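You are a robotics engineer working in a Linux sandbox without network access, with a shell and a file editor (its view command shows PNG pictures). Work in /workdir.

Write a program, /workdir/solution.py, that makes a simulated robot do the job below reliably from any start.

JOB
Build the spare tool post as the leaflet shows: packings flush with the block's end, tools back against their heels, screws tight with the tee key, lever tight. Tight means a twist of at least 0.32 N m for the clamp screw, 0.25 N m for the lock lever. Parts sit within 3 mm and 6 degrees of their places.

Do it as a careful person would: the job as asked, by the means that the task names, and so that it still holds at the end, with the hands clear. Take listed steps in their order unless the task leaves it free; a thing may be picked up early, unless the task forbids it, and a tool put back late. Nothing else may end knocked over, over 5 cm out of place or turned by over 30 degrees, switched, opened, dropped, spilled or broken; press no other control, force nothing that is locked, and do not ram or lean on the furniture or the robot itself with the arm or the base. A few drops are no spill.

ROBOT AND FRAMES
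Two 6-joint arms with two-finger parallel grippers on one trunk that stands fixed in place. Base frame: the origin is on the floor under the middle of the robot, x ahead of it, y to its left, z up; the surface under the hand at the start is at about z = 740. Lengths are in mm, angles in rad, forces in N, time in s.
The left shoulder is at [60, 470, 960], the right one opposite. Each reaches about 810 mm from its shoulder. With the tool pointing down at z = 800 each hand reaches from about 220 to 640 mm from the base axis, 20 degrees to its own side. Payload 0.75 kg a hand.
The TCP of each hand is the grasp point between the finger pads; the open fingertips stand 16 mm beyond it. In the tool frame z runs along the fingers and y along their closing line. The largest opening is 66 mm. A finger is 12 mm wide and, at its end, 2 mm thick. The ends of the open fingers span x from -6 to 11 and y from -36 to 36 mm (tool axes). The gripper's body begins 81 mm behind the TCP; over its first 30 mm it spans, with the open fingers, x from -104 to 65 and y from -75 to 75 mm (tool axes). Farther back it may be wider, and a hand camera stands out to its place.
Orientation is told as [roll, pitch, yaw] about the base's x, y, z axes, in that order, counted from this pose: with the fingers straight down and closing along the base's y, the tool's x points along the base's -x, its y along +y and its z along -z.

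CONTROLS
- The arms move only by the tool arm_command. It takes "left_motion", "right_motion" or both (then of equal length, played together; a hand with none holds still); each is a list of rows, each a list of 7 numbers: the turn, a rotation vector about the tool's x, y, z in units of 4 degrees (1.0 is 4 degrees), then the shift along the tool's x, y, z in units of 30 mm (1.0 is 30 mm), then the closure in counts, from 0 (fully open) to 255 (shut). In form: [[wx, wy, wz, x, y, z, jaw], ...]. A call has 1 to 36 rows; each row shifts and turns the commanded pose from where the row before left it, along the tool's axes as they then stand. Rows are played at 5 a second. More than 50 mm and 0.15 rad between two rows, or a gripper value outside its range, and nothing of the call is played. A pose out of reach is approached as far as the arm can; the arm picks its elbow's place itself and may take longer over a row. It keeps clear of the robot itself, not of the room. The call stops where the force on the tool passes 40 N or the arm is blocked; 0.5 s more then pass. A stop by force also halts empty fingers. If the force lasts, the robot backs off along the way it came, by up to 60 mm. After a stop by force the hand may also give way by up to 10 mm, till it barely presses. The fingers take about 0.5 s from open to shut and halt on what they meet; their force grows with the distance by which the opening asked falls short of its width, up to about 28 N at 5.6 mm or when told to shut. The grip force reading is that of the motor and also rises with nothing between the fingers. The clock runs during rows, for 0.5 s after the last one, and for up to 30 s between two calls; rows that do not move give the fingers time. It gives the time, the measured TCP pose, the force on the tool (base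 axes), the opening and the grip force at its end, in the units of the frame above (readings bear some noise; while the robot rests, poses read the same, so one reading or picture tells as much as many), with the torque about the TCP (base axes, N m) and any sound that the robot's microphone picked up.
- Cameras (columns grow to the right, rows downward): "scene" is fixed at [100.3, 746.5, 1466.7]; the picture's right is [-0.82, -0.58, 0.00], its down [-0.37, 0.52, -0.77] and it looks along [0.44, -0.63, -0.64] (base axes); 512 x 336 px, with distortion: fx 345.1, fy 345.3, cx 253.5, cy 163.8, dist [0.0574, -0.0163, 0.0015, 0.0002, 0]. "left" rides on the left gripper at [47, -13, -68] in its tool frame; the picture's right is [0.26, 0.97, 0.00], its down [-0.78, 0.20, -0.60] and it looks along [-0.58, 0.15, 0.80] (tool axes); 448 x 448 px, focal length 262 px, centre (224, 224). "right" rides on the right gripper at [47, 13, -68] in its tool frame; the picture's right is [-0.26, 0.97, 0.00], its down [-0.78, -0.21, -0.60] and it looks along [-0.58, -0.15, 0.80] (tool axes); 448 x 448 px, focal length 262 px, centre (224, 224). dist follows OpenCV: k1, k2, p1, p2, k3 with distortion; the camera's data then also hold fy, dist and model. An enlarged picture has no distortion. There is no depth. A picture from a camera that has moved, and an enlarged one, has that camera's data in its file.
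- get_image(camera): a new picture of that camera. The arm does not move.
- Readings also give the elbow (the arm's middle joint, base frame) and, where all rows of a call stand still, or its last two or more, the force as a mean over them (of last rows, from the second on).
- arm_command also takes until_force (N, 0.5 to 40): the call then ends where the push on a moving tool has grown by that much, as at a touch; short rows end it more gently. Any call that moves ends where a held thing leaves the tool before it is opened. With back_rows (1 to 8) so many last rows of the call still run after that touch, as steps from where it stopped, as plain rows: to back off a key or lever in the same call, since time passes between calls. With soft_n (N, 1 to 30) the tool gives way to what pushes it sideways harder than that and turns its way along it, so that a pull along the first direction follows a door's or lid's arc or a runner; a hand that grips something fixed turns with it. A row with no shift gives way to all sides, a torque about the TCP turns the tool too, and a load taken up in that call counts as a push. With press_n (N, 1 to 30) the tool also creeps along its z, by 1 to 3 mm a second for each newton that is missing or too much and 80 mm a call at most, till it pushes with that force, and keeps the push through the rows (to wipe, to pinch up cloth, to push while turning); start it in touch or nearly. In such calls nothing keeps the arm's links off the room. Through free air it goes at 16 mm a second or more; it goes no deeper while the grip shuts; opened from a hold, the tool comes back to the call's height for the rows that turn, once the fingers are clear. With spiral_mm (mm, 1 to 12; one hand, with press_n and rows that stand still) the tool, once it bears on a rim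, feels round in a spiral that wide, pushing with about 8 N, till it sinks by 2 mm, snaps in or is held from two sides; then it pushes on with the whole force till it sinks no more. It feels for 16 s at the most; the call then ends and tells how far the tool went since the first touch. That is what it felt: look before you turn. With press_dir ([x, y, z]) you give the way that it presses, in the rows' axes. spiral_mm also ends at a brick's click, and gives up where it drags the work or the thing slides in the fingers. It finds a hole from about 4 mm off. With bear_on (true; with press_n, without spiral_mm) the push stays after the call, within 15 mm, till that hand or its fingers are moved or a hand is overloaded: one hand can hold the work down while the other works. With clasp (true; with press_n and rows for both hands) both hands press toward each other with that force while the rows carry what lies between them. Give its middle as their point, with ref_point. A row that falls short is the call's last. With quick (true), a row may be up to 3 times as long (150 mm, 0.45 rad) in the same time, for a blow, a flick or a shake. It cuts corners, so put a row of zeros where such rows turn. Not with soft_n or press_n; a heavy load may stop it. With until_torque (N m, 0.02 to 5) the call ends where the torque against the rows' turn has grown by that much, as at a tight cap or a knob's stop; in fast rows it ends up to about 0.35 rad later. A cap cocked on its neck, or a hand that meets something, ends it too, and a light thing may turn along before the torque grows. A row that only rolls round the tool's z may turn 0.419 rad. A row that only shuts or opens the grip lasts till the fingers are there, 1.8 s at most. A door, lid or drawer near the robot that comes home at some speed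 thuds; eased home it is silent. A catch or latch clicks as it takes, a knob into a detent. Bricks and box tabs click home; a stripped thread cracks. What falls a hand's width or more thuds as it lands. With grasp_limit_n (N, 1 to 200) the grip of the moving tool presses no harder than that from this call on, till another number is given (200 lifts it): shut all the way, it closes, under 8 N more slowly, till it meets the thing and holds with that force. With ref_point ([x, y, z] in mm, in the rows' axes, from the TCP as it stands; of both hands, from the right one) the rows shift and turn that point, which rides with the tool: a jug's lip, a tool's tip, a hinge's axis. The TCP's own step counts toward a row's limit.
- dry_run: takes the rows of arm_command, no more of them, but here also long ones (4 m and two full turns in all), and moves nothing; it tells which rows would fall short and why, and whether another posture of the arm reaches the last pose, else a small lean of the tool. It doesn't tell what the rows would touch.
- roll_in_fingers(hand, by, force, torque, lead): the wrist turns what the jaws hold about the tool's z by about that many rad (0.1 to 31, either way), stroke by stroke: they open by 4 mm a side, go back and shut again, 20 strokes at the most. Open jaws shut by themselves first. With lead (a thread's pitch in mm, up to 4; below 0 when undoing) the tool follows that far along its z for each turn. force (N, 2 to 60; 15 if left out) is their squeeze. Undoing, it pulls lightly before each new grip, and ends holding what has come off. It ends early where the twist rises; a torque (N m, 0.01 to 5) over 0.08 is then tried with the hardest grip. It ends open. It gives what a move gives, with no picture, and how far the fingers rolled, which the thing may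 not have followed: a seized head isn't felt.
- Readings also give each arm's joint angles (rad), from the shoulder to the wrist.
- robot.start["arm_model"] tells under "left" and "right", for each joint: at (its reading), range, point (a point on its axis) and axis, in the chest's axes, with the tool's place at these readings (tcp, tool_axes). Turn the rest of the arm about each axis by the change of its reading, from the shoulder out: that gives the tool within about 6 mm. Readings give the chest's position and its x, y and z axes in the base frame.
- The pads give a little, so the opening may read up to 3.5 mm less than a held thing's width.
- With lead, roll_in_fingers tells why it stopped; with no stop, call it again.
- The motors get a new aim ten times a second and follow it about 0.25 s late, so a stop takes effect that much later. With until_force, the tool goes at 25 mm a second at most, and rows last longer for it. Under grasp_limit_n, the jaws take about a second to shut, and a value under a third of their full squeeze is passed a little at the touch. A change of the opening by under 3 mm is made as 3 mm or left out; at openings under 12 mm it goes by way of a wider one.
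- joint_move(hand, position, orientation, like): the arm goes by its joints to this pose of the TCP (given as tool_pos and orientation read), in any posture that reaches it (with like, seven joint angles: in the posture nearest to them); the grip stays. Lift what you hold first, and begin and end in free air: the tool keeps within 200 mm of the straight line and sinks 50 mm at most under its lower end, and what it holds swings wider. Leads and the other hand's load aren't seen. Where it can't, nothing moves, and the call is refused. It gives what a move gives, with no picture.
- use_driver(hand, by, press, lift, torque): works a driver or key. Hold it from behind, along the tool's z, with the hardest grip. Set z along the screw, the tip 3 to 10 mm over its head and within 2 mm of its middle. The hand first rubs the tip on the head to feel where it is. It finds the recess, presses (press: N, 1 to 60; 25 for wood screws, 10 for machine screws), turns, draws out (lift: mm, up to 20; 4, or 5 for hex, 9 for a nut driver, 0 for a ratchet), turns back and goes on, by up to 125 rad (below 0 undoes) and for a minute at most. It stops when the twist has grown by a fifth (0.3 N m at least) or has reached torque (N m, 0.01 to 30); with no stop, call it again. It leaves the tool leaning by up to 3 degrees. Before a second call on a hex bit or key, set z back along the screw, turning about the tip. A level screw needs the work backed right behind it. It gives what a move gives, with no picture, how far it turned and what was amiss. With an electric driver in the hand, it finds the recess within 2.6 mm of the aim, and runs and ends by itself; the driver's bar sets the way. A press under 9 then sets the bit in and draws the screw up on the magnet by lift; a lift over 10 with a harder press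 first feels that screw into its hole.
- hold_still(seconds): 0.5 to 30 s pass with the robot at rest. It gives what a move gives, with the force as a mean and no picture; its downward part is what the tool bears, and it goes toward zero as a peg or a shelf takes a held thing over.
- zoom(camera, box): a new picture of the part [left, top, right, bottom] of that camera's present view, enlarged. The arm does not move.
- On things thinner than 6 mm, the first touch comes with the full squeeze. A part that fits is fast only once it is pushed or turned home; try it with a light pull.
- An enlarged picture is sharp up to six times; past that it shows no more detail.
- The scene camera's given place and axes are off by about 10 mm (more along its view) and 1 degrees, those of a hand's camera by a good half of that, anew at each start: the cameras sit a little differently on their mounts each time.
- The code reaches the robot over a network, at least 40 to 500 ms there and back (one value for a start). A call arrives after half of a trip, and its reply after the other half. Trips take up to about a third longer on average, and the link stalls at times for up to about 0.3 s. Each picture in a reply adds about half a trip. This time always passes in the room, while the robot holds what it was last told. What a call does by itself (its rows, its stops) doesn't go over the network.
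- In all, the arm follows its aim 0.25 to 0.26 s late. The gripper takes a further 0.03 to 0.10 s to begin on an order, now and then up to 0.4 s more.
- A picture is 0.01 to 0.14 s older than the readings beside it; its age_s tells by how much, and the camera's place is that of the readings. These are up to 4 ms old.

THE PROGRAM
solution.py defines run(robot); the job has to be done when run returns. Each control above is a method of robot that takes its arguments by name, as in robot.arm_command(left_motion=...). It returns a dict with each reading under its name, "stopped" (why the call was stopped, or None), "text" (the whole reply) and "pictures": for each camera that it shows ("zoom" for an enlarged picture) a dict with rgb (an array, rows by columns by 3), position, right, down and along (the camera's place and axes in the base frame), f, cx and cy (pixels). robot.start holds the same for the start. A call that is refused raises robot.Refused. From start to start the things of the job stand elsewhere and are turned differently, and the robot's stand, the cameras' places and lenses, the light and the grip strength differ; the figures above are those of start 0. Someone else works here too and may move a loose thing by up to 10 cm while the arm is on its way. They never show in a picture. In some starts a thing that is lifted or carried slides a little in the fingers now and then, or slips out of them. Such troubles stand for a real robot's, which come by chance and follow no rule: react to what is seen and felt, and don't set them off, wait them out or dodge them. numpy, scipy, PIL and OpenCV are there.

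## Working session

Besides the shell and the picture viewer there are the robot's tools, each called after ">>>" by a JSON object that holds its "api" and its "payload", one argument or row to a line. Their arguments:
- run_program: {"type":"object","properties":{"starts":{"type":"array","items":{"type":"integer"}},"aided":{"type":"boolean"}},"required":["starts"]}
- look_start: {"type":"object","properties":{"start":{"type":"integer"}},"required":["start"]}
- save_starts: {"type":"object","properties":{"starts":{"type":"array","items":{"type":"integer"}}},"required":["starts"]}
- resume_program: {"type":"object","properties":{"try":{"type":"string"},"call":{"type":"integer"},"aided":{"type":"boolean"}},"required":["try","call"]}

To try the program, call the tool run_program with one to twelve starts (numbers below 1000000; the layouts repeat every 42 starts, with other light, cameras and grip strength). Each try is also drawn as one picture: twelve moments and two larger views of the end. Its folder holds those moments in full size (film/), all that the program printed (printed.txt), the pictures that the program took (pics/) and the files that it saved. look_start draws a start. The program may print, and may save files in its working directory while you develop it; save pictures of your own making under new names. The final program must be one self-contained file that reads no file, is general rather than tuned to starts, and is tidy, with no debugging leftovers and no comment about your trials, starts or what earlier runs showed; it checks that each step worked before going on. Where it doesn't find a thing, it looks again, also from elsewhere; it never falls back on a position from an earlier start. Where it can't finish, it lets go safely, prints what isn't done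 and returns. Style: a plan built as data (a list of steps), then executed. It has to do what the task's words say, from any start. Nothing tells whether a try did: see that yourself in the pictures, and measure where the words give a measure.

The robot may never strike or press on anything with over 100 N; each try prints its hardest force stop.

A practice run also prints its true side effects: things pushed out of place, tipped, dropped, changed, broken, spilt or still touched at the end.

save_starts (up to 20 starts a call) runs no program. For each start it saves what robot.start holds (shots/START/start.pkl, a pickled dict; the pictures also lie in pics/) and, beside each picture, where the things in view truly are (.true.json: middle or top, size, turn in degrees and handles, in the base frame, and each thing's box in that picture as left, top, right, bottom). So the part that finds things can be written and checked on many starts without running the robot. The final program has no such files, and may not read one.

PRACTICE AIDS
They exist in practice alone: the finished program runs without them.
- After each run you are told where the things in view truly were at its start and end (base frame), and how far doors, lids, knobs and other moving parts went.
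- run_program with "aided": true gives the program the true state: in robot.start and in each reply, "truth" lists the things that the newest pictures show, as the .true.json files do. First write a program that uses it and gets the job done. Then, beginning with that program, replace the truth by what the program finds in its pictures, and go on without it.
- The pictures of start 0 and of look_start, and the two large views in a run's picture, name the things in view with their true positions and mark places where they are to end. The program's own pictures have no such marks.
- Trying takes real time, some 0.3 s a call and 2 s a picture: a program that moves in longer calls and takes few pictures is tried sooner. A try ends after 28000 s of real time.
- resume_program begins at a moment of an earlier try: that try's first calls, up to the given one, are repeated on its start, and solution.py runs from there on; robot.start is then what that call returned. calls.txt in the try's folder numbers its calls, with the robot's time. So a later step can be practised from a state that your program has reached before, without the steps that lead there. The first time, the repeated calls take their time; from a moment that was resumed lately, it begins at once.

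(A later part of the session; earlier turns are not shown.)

>>> {"api": "run_program", "payload": {
  "starts": [49,91,111,43],
  "aided": true
}}

```text
start 49: the program ran to its end; ended at 540 s after 200 calls; force stops 0; side effects: none; picture: runs/070_start49/film.png
truly, at the start (base frame, mm): bronze pivot sleeve middle [593.0, -220.0, 764.0], turned -105.0 degrees; seating ring middle [526.0, 167.0, 744.0], turned -57.0 degrees; slotted tool block middle [406.0, 139.0, 761.0], turned 87.0 degrees; heeled packing middle [452.0, 349.0, 748.0], turned 98.0 degrees; green lathe tool middle [658.0, 256.0, 746.0], turned 159.0 degrees; heeled packing middle [461.0, 255.0, 759.0], turned 42.0 degrees; green lathe tool middle [552.0, 327.0, 746.0], turned 4.0 degrees; tall post collar middle [476.0, -392.0, 754.0], turned 105.0 degrees; brass thrust washer middle [493.0, -314.0, 762.0], turned -60.0 degrees; clamp screw middle [326.0, -281.0, 745.0], turned 135.0 degrees; clamp screw middle [327.0, -215.0, 745.0], turned 168.0 degrees; clamp screw middle [399.0, -257.0, 745.0], turned -71.0 degrees; clamp screw middle [327.0, -456.0, 745.0], turned -63.0 degrees; lock lever middle [590.0, -333.0, 762.0], turned -118.0 degrees; packing rest middle [469.0, 296.0, 747.0], turned -100.0 degrees; screw block middle [400.0, -380.0, 751.0], turned -90.0 degrees
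truly, at the end (base frame, mm): bronze pivot sleeve middle [510.0, -70.0, 818.0], turned -151.0 degrees; seating ring middle [510.0, -70.0, 798.0], turned -89.0 degrees; slotted tool block middle [510.0, -70.0, 823.0], turned 91.0 degrees; green lathe tool middle [552.0, 327.0, 746.0], turned 4.0 degrees; tall post collar middle [476.0, -392.0, 754.0], turned 105.0 degrees; brass thrust washer middle [493.0, -314.0, 762.0], turned -60.0 degrees; clamp screw middle [326.0, -281.0, 745.0], turned 135.0 degrees; clamp screw middle [327.0, -215.0, 745.0], turned 168.0 degrees; clamp screw middle [399.0, -257.0, 745.0], turned -71.0 degrees; clamp screw middle [327.0, -456.0, 745.0], turned -63.0 degrees; lock lever middle [590.0, -333.0, 762.0], turned -118.0 degrees; washer peg middle [493.0, -314.0, 752.0], turned -60.0 degrees; tool post leaflet middle [837.0, -18.0, 873.0], turned -88.0 degrees; screw block middle [400.0, -380.0, 751.0], turned -90.0 degrees; red tee key middle [597.0, -438.0, 799.0], turned -65.0 degrees; key block middle [597.0, -438.0, 757.0], turned -65.0 degrees
The tool post is built.

start 91: the program ran to its end; ended at 559 s after 251 calls; force stops 0; side effects: none; picture: runs/070_start91/film.png
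truly, at the start (base frame, mm): bronze pivot sleeve middle [593.0, -220.0, 764.0], turned -105.0 degrees; seating ring middle [526.0, 167.0, 744.0], turned -57.0 degrees; slotted tool block middle [407.0, 139.0, 761.0], turned 87.0 degrees; heeled packing middle [452.0, 349.0, 748.0], turned 98.0 degrees; green lathe tool middle [658.0, 256.0, 746.0], turned 159.0 degrees; heeled packing middle [461.0, 255.0, 759.0], turned 42.0 degrees; green lathe tool middle [552.0, 327.0, 746.0], turned 4.0 degrees; tall post collar middle [476.0, -392.0, 754.0], turned 105.0 degrees; brass thrust washer middle [493.0, -314.0, 762.0], turned -60.0 degrees; clamp screw middle [326.0, -281.0, 745.0], turned 135.0 degrees; clamp screw middle [327.0, -215.0, 745.0], turned 168.0 degrees; clamp screw middle [399.0, -257.0, 745.0], turned -71.0 degrees; clamp screw middle [327.0, -457.0, 745.0], turned -63.0 degrees; lock lever middle [590.0, -333.0, 762.0], turned -118.0 degrees; screw block middle [400.0, -380.0, 751.0], turned -90.0 degrees; washer peg middle [493.0, -314.0, 752.0], turned -60.0 degrees
truly, at the end (base frame, mm): bronze pivot sleeve middle [510.0, -70.0, 818.0], turned -154.0 degrees; seating ring middle [510.0, -70.0, 798.0], turned -89.0 degrees; slotted tool block middle [510.0, -70.0, 823.0], turned 91.0 degrees; green lathe tool middle [552.0, 327.0, 746.0], turned 4.0 degrees; tall post collar middle [476.0, -392.0, 754.0], turned 105.0 degrees; brass thrust washer middle [493.0, -314.0, 762.0], turned -60.0 degrees; clamp screw middle [326.0, -281.0, 745.0], turned 135.0 degrees; clamp screw middle [327.0, -215.0, 745.0], turned 168.0 degrees; clamp screw middle [399.0, -257.0, 745.0], turned -71.0 degrees; clamp screw middle [327.0, -457.0, 745.0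], turned -63.0 degrees; lock lever middle [590.0, -333.0, 762.0], turned -118.0 degrees; washer peg middle [493.0, -314.0, 752.0], turned -60.0 degrees; tool post leaflet middle [837.0, -18.0, 873.0], turned -88.0 degrees; screw block middle [400.0, -380.0, 751.0], turned -90.0 degrees; red tee key middle [597.0, -438.0, 799.0], turned -65.0 degrees; key block middle [597.0, -438.0, 757.0], turned -65.0 degrees
the ring is not where it was
The tool post is built.

start 111: the program ran to its end; ended at 492 s after 213 calls; force stops 0; side effects: none; picture: runs/070_start111/film.png
truly, at the start (base frame, mm): bronze pivot sleeve middle [564.0, 118.0, 764.0], turned 11.0 degrees; seating ring middle [587.0, -82.0, 744.0], turned 144.0 degrees; slotted tool block middle [425.0, 80.0, 761.0], turned -93.0 degrees; heeled packing middle [387.0, 370.0, 748.0], turned -136.0 degrees; green lathe tool middle [582.0, 425.0, 746.0], turned -23.0 degrees; heeled packing middle [465.0, 295.0, 762.0], turned -92.0 degrees; green lathe tool middle [567.0, 252.0, 746.0], turned -166.0 degrees; tall post collar middle [328.0, -212.0, 754.0], turned -33.0 degrees; brass thrust washer middle [575.0, -191.0, 762.0], turned -90.0 degrees; clamp screw middle [520.0, -268.0, 745.0], turned 108.0 degrees; clamp screw middle [440.0, -274.0, 745.0], turned -71.0 degrees; clamp screw middle [350.0, -402.0, 761.0], turned -90.0 degrees; clamp screw middle [287.0, -350.0, 745.0], turned 172.0 degrees; lock lever middle [615.0, -343.0, 762.0], turned -113.0 degrees; packing rest middle [466.0, 320.0, 747.0], turned -92.0 degrees; screw block middle [350.0, -380.0, 751.0], turned -90.0 degrees
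truly, at the end (base frame, mm): bronze pivot sleeve middle [460.0, -70.0, 818.0], turned -8.0 degrees; seating ring middle [460.0, -70.0, 798.0], turned -89.0 degrees; slotted tool block middle [460.0, -69.0, 823.0], turned -87.0 degrees; green lathe tool middle [567.0, 252.0, 746.0], turned -166.0 degrees; tall post collar middle [328.0, -212.0, 754.0], turned -33.0 degrees; brass thrust washer middle [575.0, -191.0, 762.0], turned -90.0 degrees; clamp screw middle [520.0, -268.0, 745.0], turned 108.0 degrees; clamp screw middle [440.0, -274.0, 745.0], turned -71.0 degrees; clamp screw middle [350.0, -402.0, 761.0], turned -90.0 degrees; clamp screw middle [287.0, -350.0, 745.0], turned 172.0 degrees; lock lever middle [615.0, -343.0, 762.0], turned -113.0 degrees; washer peg middle [575.0, -191.0, 752.0], turned -90.0 degrees; tool post leaflet middle [765.0, -67.0, 873.0], turned -90.0 degrees; screw block middle [350.0, -380.0, 751.0], turned -90.0 degrees; packing rest middle [466.0, 320.0, 747.0], turned -92.0 degrees
The tool post is built.

start 43: the program ran to its end; ended at 618 s after 254 calls; force stops 0; side effects: none; picture: runs/070_start43/film.png
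truly, at the start (base frame, mm): bronze pivot sleeve middle [318.0, 27.0, 764.0], turned 170.0 degrees; seating ring middle [374.0, -84.0, 744.0], turned 79.0 degrees; slotted tool block middle [363.0, 148.0, 761.0], turned 24.0 degrees; heeled packing middle [420.0, 425.0, 748.0], turned 73.0 degrees; green lathe tool middle [731.0, 282.0, 746.0], turned -29.0 degrees; heeled packing middle [339.0, 325.0, 748.0], turned 136.0 degrees; green lathe tool middle [503.0, 311.0, 746.0], turned -60.0 degrees; tall post collar middle [328.0, -252.0, 754.0], turned 21.0 degrees; brass thrust washer middle [373.0, -180.0, 762.0], turned -55.0 degrees; clamp screw middle [504.0, -311.0, 745.0], turned -159.0 degrees; clamp screw middle [460.0, -343.0, 745.0], turned -81.0 degrees; clamp screw middle [345.0, -382.0, 745.0], turned 144.0 degrees; clamp screw middle [413.0, -492.0, 745.0], turned -95.0 degrees; lock lever middle [601.0, -270.0, 751.0], turned 164.0 degrees; washer peg middle [373.0, -180.0, 752.0], turned -55.0 degrees; screw block middle [400.0, -330.0, 751.0], turned -90.0 degrees
truly, at the end (base frame, mm): bronze pivot sleeve middle [510.0, -20.0, 818.0], turned 68.0 degrees; seating ring middle [510.0, -20.0, 798.0], turned -91.0 degrees; slotted tool block middle [510.0, -20.0, 823.0], turned 90.0 degrees; heeled packing middle [420.0, 425.0, 748.0], turned 73.0 degrees; green lathe tool middle [731.0, 282.0, 746.0], turned -29.0 degrees; heeled packing middle [339.0, 325.0, 748.0], turned 136.0 degrees; green lathe tool middle [503.0, 311.0, 746.0], turned -60.0 degrees; tall post collar middle [328.0, -252.0, 754.0], turned 21.0 degrees; brass thrust washer middle [373.0, -180.0, 762.0], turned -55.0 degrees; clamp screw middle [504.0, -311.0, 745.0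], turned -159.0 degrees; clamp screw middle [460.0, -343.0, 745.0], turned -81.0 degrees; clamp screw middle [345.0, -382.0, 745.0], turned 144.0 degrees; clamp screw middle [413.0, -492.0, 745.0], turned -95.0 degrees; lock lever middle [601.0, -270.0, 751.0], turned 164.0 degrees; washer peg middle [373.0, -180.0, 752.0], turned -55.0 degrees; tool post leaflet middle [793.0, -91.0, 873.0], turned -88.0 degrees
the ring is not in the fingers
the ring is not in the fingers
The tool post is built.
```

```bash
cd /workdir; grep -E "lined|  entry|seated|TROUBLE" runs/070_start{49,91,111,43}/log.txt | cut -c1-220 | head -80; wc -l src/*; cat build.sh
```

```text
runs/070_start49/log.txt:  91   257s    lined sleeve [-0.32 -0.19  0.44] [ 2.54 -1.19 -6.85] left [0.35 0.4  0.34]
runs/070_start49/log.txt:  92   259s    entry [ 1.17 -3.18 -4.09] [0.7, 3.7, -0.9]
runs/070_start49/log.txt:  93   262s    entry [ 0.59 -1.37 -1.8 ] [-1.3, 0.5, -0.7]
runs/070_start49/log.txt:  97   270s    seated (rot [-1.25  0.8   0.48] mm [ 0.05 -0.79  1.34]) [-0.6, 0.7, -1.0]
runs/070_start49/log.txt: 136   385s    lined ring [0.11 0.13 0.13] [-1.42 -0.6  -3.71] left [ 0.19 -0.23  0.71]
runs/070_start49/log.txt: 137   388s    entry [-0.25  0.53 -1.08] [2.3, 3.7, -1.2]
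runs/070_start49/log.txt: 138   391s    entry [0.14 0.92 0.95] [5.0, 4.8, -0.9]
runs/070_start49/log.txt: 145   404s    lined ring [-0.61  0.72  0.64] [ 0.28  1.54 -0.74] left [-0.1   0.36  0.11]
runs/070_start49/log.txt: 146   407s    entry [-2.25 -1.81 -6.75] [-3.3, -1.6, -3.7]
runs/070_start49/log.txt: 147   411s    entry [-1.11 -2.43 -3.47] [1.8, 2.5, -2.4]
runs/070_start49/log.txt: 148   414s    entry [-0.38  0.2   0.09] [-1.5, -1.3, -2.4]
runs/070_start49/log.txt: 152   424s    seated (rot [-1.89  0.62  0.2 ] mm [0.93 0.23 1.36]) [-2.8, -2.5, -1.0]
runs/070_start49/log.txt: 179   498s    lined block [-0.3  -0.47  0.11] [ 2.17  1.06 -3.4 ] left [ 0.02  1.18 -2.85]
runs/070_start49/log.txt: 180   501s    entry [-1.62  0.95  0.2 ] [7.1, -4.6, -5.9]
runs/070_start49/log.txt: 181   503s    entry [-0.9   1.05  0.1 ] [7.2, -4.7, -7.4]
runs/070_start49/log.txt: 190   520s    lined block [-0.34 -0.45  0.5 ] [-0.79  0.44  2.32] left [ 0.4  -0.05  5.11]
runs/070_start49/log.txt: 191   524s    entry [-0.94  1.38  1.04] [8.2, -7.5, -7.6]
runs/070_start49/log.txt: 192   526s    entry [0.18 0.19 4.82] [6.5, -6.0, -9.2]
runs/070_start49/log.txt: 195   528s    seated (rot [-0.53 -0.54  0.56] mm [-0.03 -0.46  1.26]) [-2.8, 1.7, -7.1]
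runs/070_start91/log.txt:  90   213s    lined sleeve [-1.05 -0.53  0.21] [ -1.18   0.17 -10.44] left [0.26 0.23 0.42]
runs/070_start91/log.txt:  91   216s    entry [ 0.15 -1.52 -1.97] [0.7, 1.9, -1.6]
runs/070_start91/log.txt:  92   218s    entry [0.75 0.35 1.59] [1.7, 4.6, -0.9]
runs/070_start91/log.txt:  96   224s    seated (rot [-0.16 -0.57 -0.34] mm [ 0.29 -0.02  1.57]) [-5.3, -5.9, 0.0]
runs/070_start91/log.txt: 125   301s    TROUBLE Traceback (most recent call last):
runs/070_start91/log.txt: 185   432s    lined ring [-0.73 -0.25  0.33] [ 0.43 -2.12 -6.42] left [ 0.45 -0.72 -1.11]
runs/070_start91/log.txt: 186   435s    entry [0.06 0.45 0.11] [2.7, 1.8, -1.1]
runs/070_start91/log.txt: 187   437s    entry [-0.38  0.02  0.55] [-0.7, -0.2, -2.4]
runs/070_start91/log.txt: 196   449s    lined ring [-0.29  0.69  0.2 ] [-0.15  0.77 -1.55] left [ 0.03  0.04 -0.52]
runs/070_start91/log.txt: 197   452s    entry [-2.09 -1.16 -5.5 ] [-1.2, 0.5, -5.0]
runs/070_start91/log.txt: 198   454s    entry [-0.05  1.03  1.14] [-3.5, -3.8, -2.6]
runs/070_start91/log.txt: 202   464s    seated (rot [-2.02  1.   -0.63] mm [1.25 0.54 1.29]) [-2.8, -2.4, -0.9]
runs/070_start91/log.txt: 229   521s    lined block [-0.28  0.15  0.2 ] [ 0.78  1.08 -7.73] left [ 0.32 -0.39 -0.35]
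runs/070_start91/log.txt: 230   524s    entry [ 0.36 -0.42 -1.19] [-7.4, 5.4, -8.4]
runs/070_start91/log.txt: 231   526s    entry [1.21 0.03 1.9 ] [4.5, -3.5, -6.7]
runs/070_start91/log.txt: 239   536s    lined block [ 0.07 -0.6  -0.25] [ 1.19 -0.7  -0.89] left [-0.04  0.18 -0.66]
runs/070_start91/log.txt: 240   539s    entry [-0.79  1.09 -1.79] [7.4, -5.7, -7.9]
runs/070_start91/log.txt: 241   541s    entry [ 0.48 -0.67  2.51] [9.3, -7.0, -8.5]
runs/070_start91/log.txt: 245   546s    seated (rot [-0.27  0.29  0.36] mm [-0.03 -0.61  6.13]) [8.7, -4.8, -5.6]
runs/070_start111/log.txt:  95   230s    lined sleeve [-0.44  0.02  0.15] [ 0.22 -0.22 -8.14] left [ 0.14 -0.22  0.5 ]
runs/070_start111/log.txt:  96   233s    entry [ 0.   -0.23 -2.2 ] [3.0, -3.1, -0.1]
runs/070_start111/log.txt:  97   235s    entry [-0.33 -0.57 -4.31] [1.9, -2.1, 0.1]
runs/070_start111/log.txt: 101   242s    seated (rot [-0.93  0.02  0.06] mm [-0.01  0.12  1.07]) [-0.4, -1.0, -1.5]
runs/070_start111/log.txt: 145   351s    lined ring [-0.28  0.15 -0.1 ] [-0.23 -1.84 -6.14] left [-0.07 -0.09 -0.26]
runs/070_start111/log.txt: 146   354s    entry [ 1.    1.2  -0.19] [-1.4, -6.6, -3.8]
runs/070_start111/log.txt: 147   356s    entry [ 1.62 -0.33  0.98] [1.1, 0.3, -2.6]
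runs/070_start111/log.txt: 153   366s    lined ring [ 0.16 -0.4   0.09] [ 0.81  0.08 -1.16] left [-0.13  0.06 -0.08]
runs/070_start111/log.txt: 154   369s    entry [-1.88 -2.05 -9.76] [0.8, -2.4, 1.1]
runs/070_start111/log.txt: 155   373s    entry [-0.88 -2.79 -4.66] [1.7, 0.1, -3.2]
runs/070_start111/log.txt: 156   376s    entry [ 0.36 -0.12 -0.34] [2.0, 1.0, -2.8]
runs/070_start111/log.txt: 160   381s    seated (rot [-0.14  0.36  0.55] mm [-0.32  0.13  2.29]) [-2.1, -1.8, -2.0]
runs/070_start111/log.txt: 190   446s    lined block [ 0.29 -0.18  0.17] [ 1.17 -1.4  -7.54] left [ 0.4  -0.84  0.94]
runs/070_start111/log.txt: 191   448s    entry [ 1.83 -1.11  3.3 ] [1.2, 0.0, -7.9]
runs/070_start111/log.txt: 192   450s    entry [ 0.8  -0.73  2.15] [-5.9, 4.5, -6.9]
runs/070_start111/log.txt: 201   466s    lined block [-0.52  0.03  0.83] [ 1.2   0.62 -2.43] left [-0.51 -0.56  0.02]
runs/070_start111/log.txt: 202   469s    entry [-0.02  0.27 -2.2 ] [-2.7, 2.0, -6.8]
runs/070_start111/log.txt: 203   471s    entry [ 0.03 -0.26  0.36] [8.3, -6.8, -8.8]
runs/070_start111/log.txt: 206   473s    seated (rot [-0.51  0.66  0.63] mm [-0.31 -1.04  5.99]) [-5.4, 5.7, -4.4]
runs/070_start43/log.txt: 102   261s    lined sleeve [-0.13 -0.1  -0.02] [ 0.29  0.41 -5.78] left [ 0.38 -0.1   0.71]
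runs/070_start43/log.txt: 103   264s    entry [ -0.82  -1.51 -10.64] [-0.2, -2.4, 0.0]
runs/070_start43/log.txt: 104   268s    entry [ 1.46 -1.3  -0.94] [1.6, 4.5, -0.1]
runs/070_start43/log.txt: 105   270s    entry [1.49 0.63 0.25] [0.9, 3.1, -1.1]
runs/070_start43/log.txt: 109   277s    seated (rot [ 0.63 -0.36  0.1 ] mm [0.64 0.76 2.47]) [-1.2, -2.2, -0.1]
runs/070_start43/log.txt: 129   323s    TROUBLE Traceback (most recent call last):
runs/070_start43/log.txt: 152   384s    TROUBLE Traceback (most recent call last):
runs/070_start43/log.txt: 196   497s    lined ring [-0.44 -0.37 -0.5 ] [ 0.2   0.68 -6.07] left [ 0.17 -0.27  0.2 ]
runs/070_start43/log.txt: 197   500s    entry [0.33 1.57 0.66] [-3.6, -4.2, -2.0]
runs/070_start43/log.txt: 198   502s    entry [-1.05  0.84 -0.8 ] [-1.2, -1.8, -1.8]
runs/070_start43/log.txt: 204   511s    lined ring [-0.48  0.33 -0.91] [-0.92 -0.8  -3.41] left [-0.48  0.21 -0.23]
runs/070_start43/log.txt: 205   514s    entry [-1.35 -2.39 -7.9 ] [3.9, 2.2, -2.0]
runs/070_start43/log.txt: 206   518s    entry [-0.11 -3.25 -4.47] [0.7, 0.2, -3.4]
runs/070_start43/log.txt: 207   521s    entry [ 0.42 -0.01  0.18] [2.3, 1.9, -1.9]
runs/070_start43/log.txt: 211   527s    seated (rot [ 0.07 -0.42 -0.41] mm [ 0.61 -0.54  0.98]) [0.6, -0.3, -2.3]
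runs/070_start43/log.txt: 236   584s    lined block [-0.4   0.54 -0.24] [  0.6   -0.84 -10.21] left [ 0.11 -0.43  0.08]
runs/070_start43/log.txt: 237   587s    entry [ 0.52 -0.56  2.35] [-0.6, 0.8, -6.6]
runs/070_start43/log.txt: 238   589s    entry [-0.43  0.28  3.13] [4.2, -3.4, -8.6]
runs/070_start43/log.txt: 243   597s    lined block [ 0.27 -0.57 -0.04] [ 0.12  0.03 -0.9 ] left [0.05 0.3  0.71]
runs/070_start43/log.txt: 244   600s    entry [-1.53  1.6  -6.45] [-4.3, 2.6, -8.2]
runs/070_start43/log.txt: 245   605s    entry [0.21 0.35 0.01] [8.4, -6.4, -7.9]
runs/070_start43/log.txt: 246   607s    entry [ 0.11 -1.38  0.88] [-2.5, 0.7, -7.6]
runs/070_start43/log.txt: 249   609s    seated (rot [0.06 0.05 0.02] mm [ 0.41 -0.58  1.01]) [-2.1, 1.3, -7.8]
   155 src/1_math.py
   320 src/2_vision.py
   160 src/3_parts.py
   145 src/4_find.py
   294 src/5_arm.py
   292 src/6_cell.py
   200 src/7_grasp.py
   491 src/8_handle.py
   419 src/9_turn.py
   181 src/9_zplan.py
   111 src/dev.py
  2768 total
#!/bin/bash
cd /workdir
if [ "$1" = final ]; then
python - <<'PY'
import re,glob
s=''.join(open(f).read() for f in sorted(glob.glob('/workdir/src/[0-9]_*.py')))
s='\n'.join(l for l in s.split('\n') if not re.match(r'\s*(say|keep)\(',l))
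s=re.sub(r'\n+(# -{20,})',r'\n\n\n\1',s)
open('/workdir/solution.py','w').write(s.rstrip('\n')+'\n')
PY
else cat src/[0-9]_*.py src/dev.py "$@" > solution.py; fi
python -c "import ast;ast.parse(open('solution.py').read())" && wc -l solution.py
```

```bash
cd /workdir; ./L 070_start43 105 200 | cut -c1-200 | head -90; ./L 070_start91 96 135 | cut -c1-200 | head -50
```

```text
/workdir/runs/070_start43
 105 270s entry [1.49 0.63 0.25] [0.9, 3.1, -1.1]
 109 277s seated (rot [0.63 -0.36 0.1] mm [0.64 0.76 2.47]) [-1.2, -2.2, -0.1]
 113 283s released (rot [0.02 0.45 0.11] mm [0.36 0.69 0.99]) ([510.0, -20.0, 818.0], 68.0, 0)
 113 283s ##### put the ring on
 117 293s look ring 1.66 [370.5 -87.1 738.9 | -0.5 -0.0 168.5]
 117 293s inspect ring True [370.5 -87.1 738.9 | -0.5 -0.0 168.5] (rot [0.51 -0.07 -5.52] mm [-0.17 0.64 -1.24])
 128 322s !! arm_command stopped in row 7 (right hand): the held thing left the tool
   TB follow,send Slip: the right arm was stopped: stopped in row 7 (right hand): the held thing left the tool; the commanded po
   TB put_on_stud,thread_on,fetch,take,glide,follow,check_hold Slip: the ring is not in the fingers
 137 347s look ring 1.67 [371.5 -88.1 739.5 | -0.3 0.4 168.7]
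 137 347s inspect ring True [371.5 -88.1 739.5 | -0.3 0.4 168.7] (rot [-0.44 0.22 -0.18] mm [0.66 -0.94 -1.47])
 150 380s take ring right skew 0 moved (rot [0.45 -0.25 0.33] mm [0.73 0.21 1.51]) opening 53.3 of 54 tilt 21 score 0.84
 151 383s !! arm_command stopped in row 7 (right hand): the held thing left the tool
 151 383s SOUND ['heard: thud']
   TB follow,send Slip: the right arm was stopped: stopped in row 7 (right hand): the held thing left the tool; the commanded po
   TB put_on_stud,thread_on,travel,arrive,follow,check_hold Slip: the ring is not in the fingers
 160 405s look ring 1.67 [389.5 -69.4 740.2 | 0.5 -0.1 169.7]
 164 413s look ring 1.69 [389.8 -69.4 739.4 | 0.1 -0.1 169.8]
 164 413s inspect ring True [389.8 -69.4 739.4 | 0.1 -0.1 169.8] (rot [-0.76 0.8 0.75] mm [17.56 18.43 -1.67])
 171 433s take ring right skew 0 moved (rot [-0.27 0.04 0.24] mm [-0.54 -0.16 0.79]) opening 53.1 of 54 tilt 15 score 0.88
 178 451s set_down [491.0 -539.5 740.0 | 0.0 0.0 30.0]
 182 458s look ring 1.7 [490.8 -540.1 738.5 | 0.3 -0.4 30.8]
 182 458s inspect ring True [490.8 -540.1 738.5 | 0.3 -0.4 30.8] (rot [0.43 -0.22 0.83] mm [-0.13 -0.63 -1.46])
 189 477s take ring right skew 0 moved (rot [-0.25 0.18 -0.71] mm [1.09 1.03 0.19]) opening 53.3 of 54 tilt 53 score 0.88
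 196 497s lined ring [-0.44 -0.37 -0.5] [0.2 0.68 -6.07] left [0.17 -0.27 0.2]
 197 500s entry [0.33 1.57 0.66] [-3.6, -4.2, -2.0]
 198 502s entry [-1.05 0.84 -0.8] [-1.2, -1.8, -1.8]
/workdir/runs/070_start91
 96 224s seated (rot [-0.16 -0.57 -0.34] mm [0.29 -0.02 1.57]) [-5.3, -5.9, 0.0]
 100 229s released (rot [-0.13 -0.06 -0.34] mm [0.59 0.09 1.06]) ([510.0, -70.0, 818.0], -151.0, 0)
 100 229s ##### put the ring on
 104 237s look ring 1.69 [522.8 165.5 739.5 | 0.3 1.3 31.9]
 104 237s inspect ring True [522.8 165.5 739.5 | 0.3 1.3 31.9] (rot [-0.43 1.27 4.33] mm [-0.38 0.24 -0.37])
 111 256s take ring left skew 0 moved (rot [0.53 -1.26 0.58] mm [-0.2 1.28 -0.36]) opening 53.2 of 54 tilt 22 score 0.77
 118 276s set_down [368.8 26.0 740.0 | 0.0 0.0 30.0]
 122 288s look ring 1.73 [369.6 23.0 741.2 | 0.5 0.7 29.7]
 122 288s inspect ring True [369.6 23.0 741.2 | 0.5 0.7 29.7] (rot [0.14 0.86 -0.28] mm [0.84 -3. 1.19])
   TB put_on_stud,thread_on,fetch,take,close_on Trouble: the ring is not where it was
 133 319s look ring 0.43 [344.0 -2.1 740.4 | -0.0 -0.1 23.2]
 133 319s inspect ring False [369.6 23.0 741.2 | 0.5 0.7 29.7] (rot [0. 0. 0.] mm [0. 0. 0.])
```

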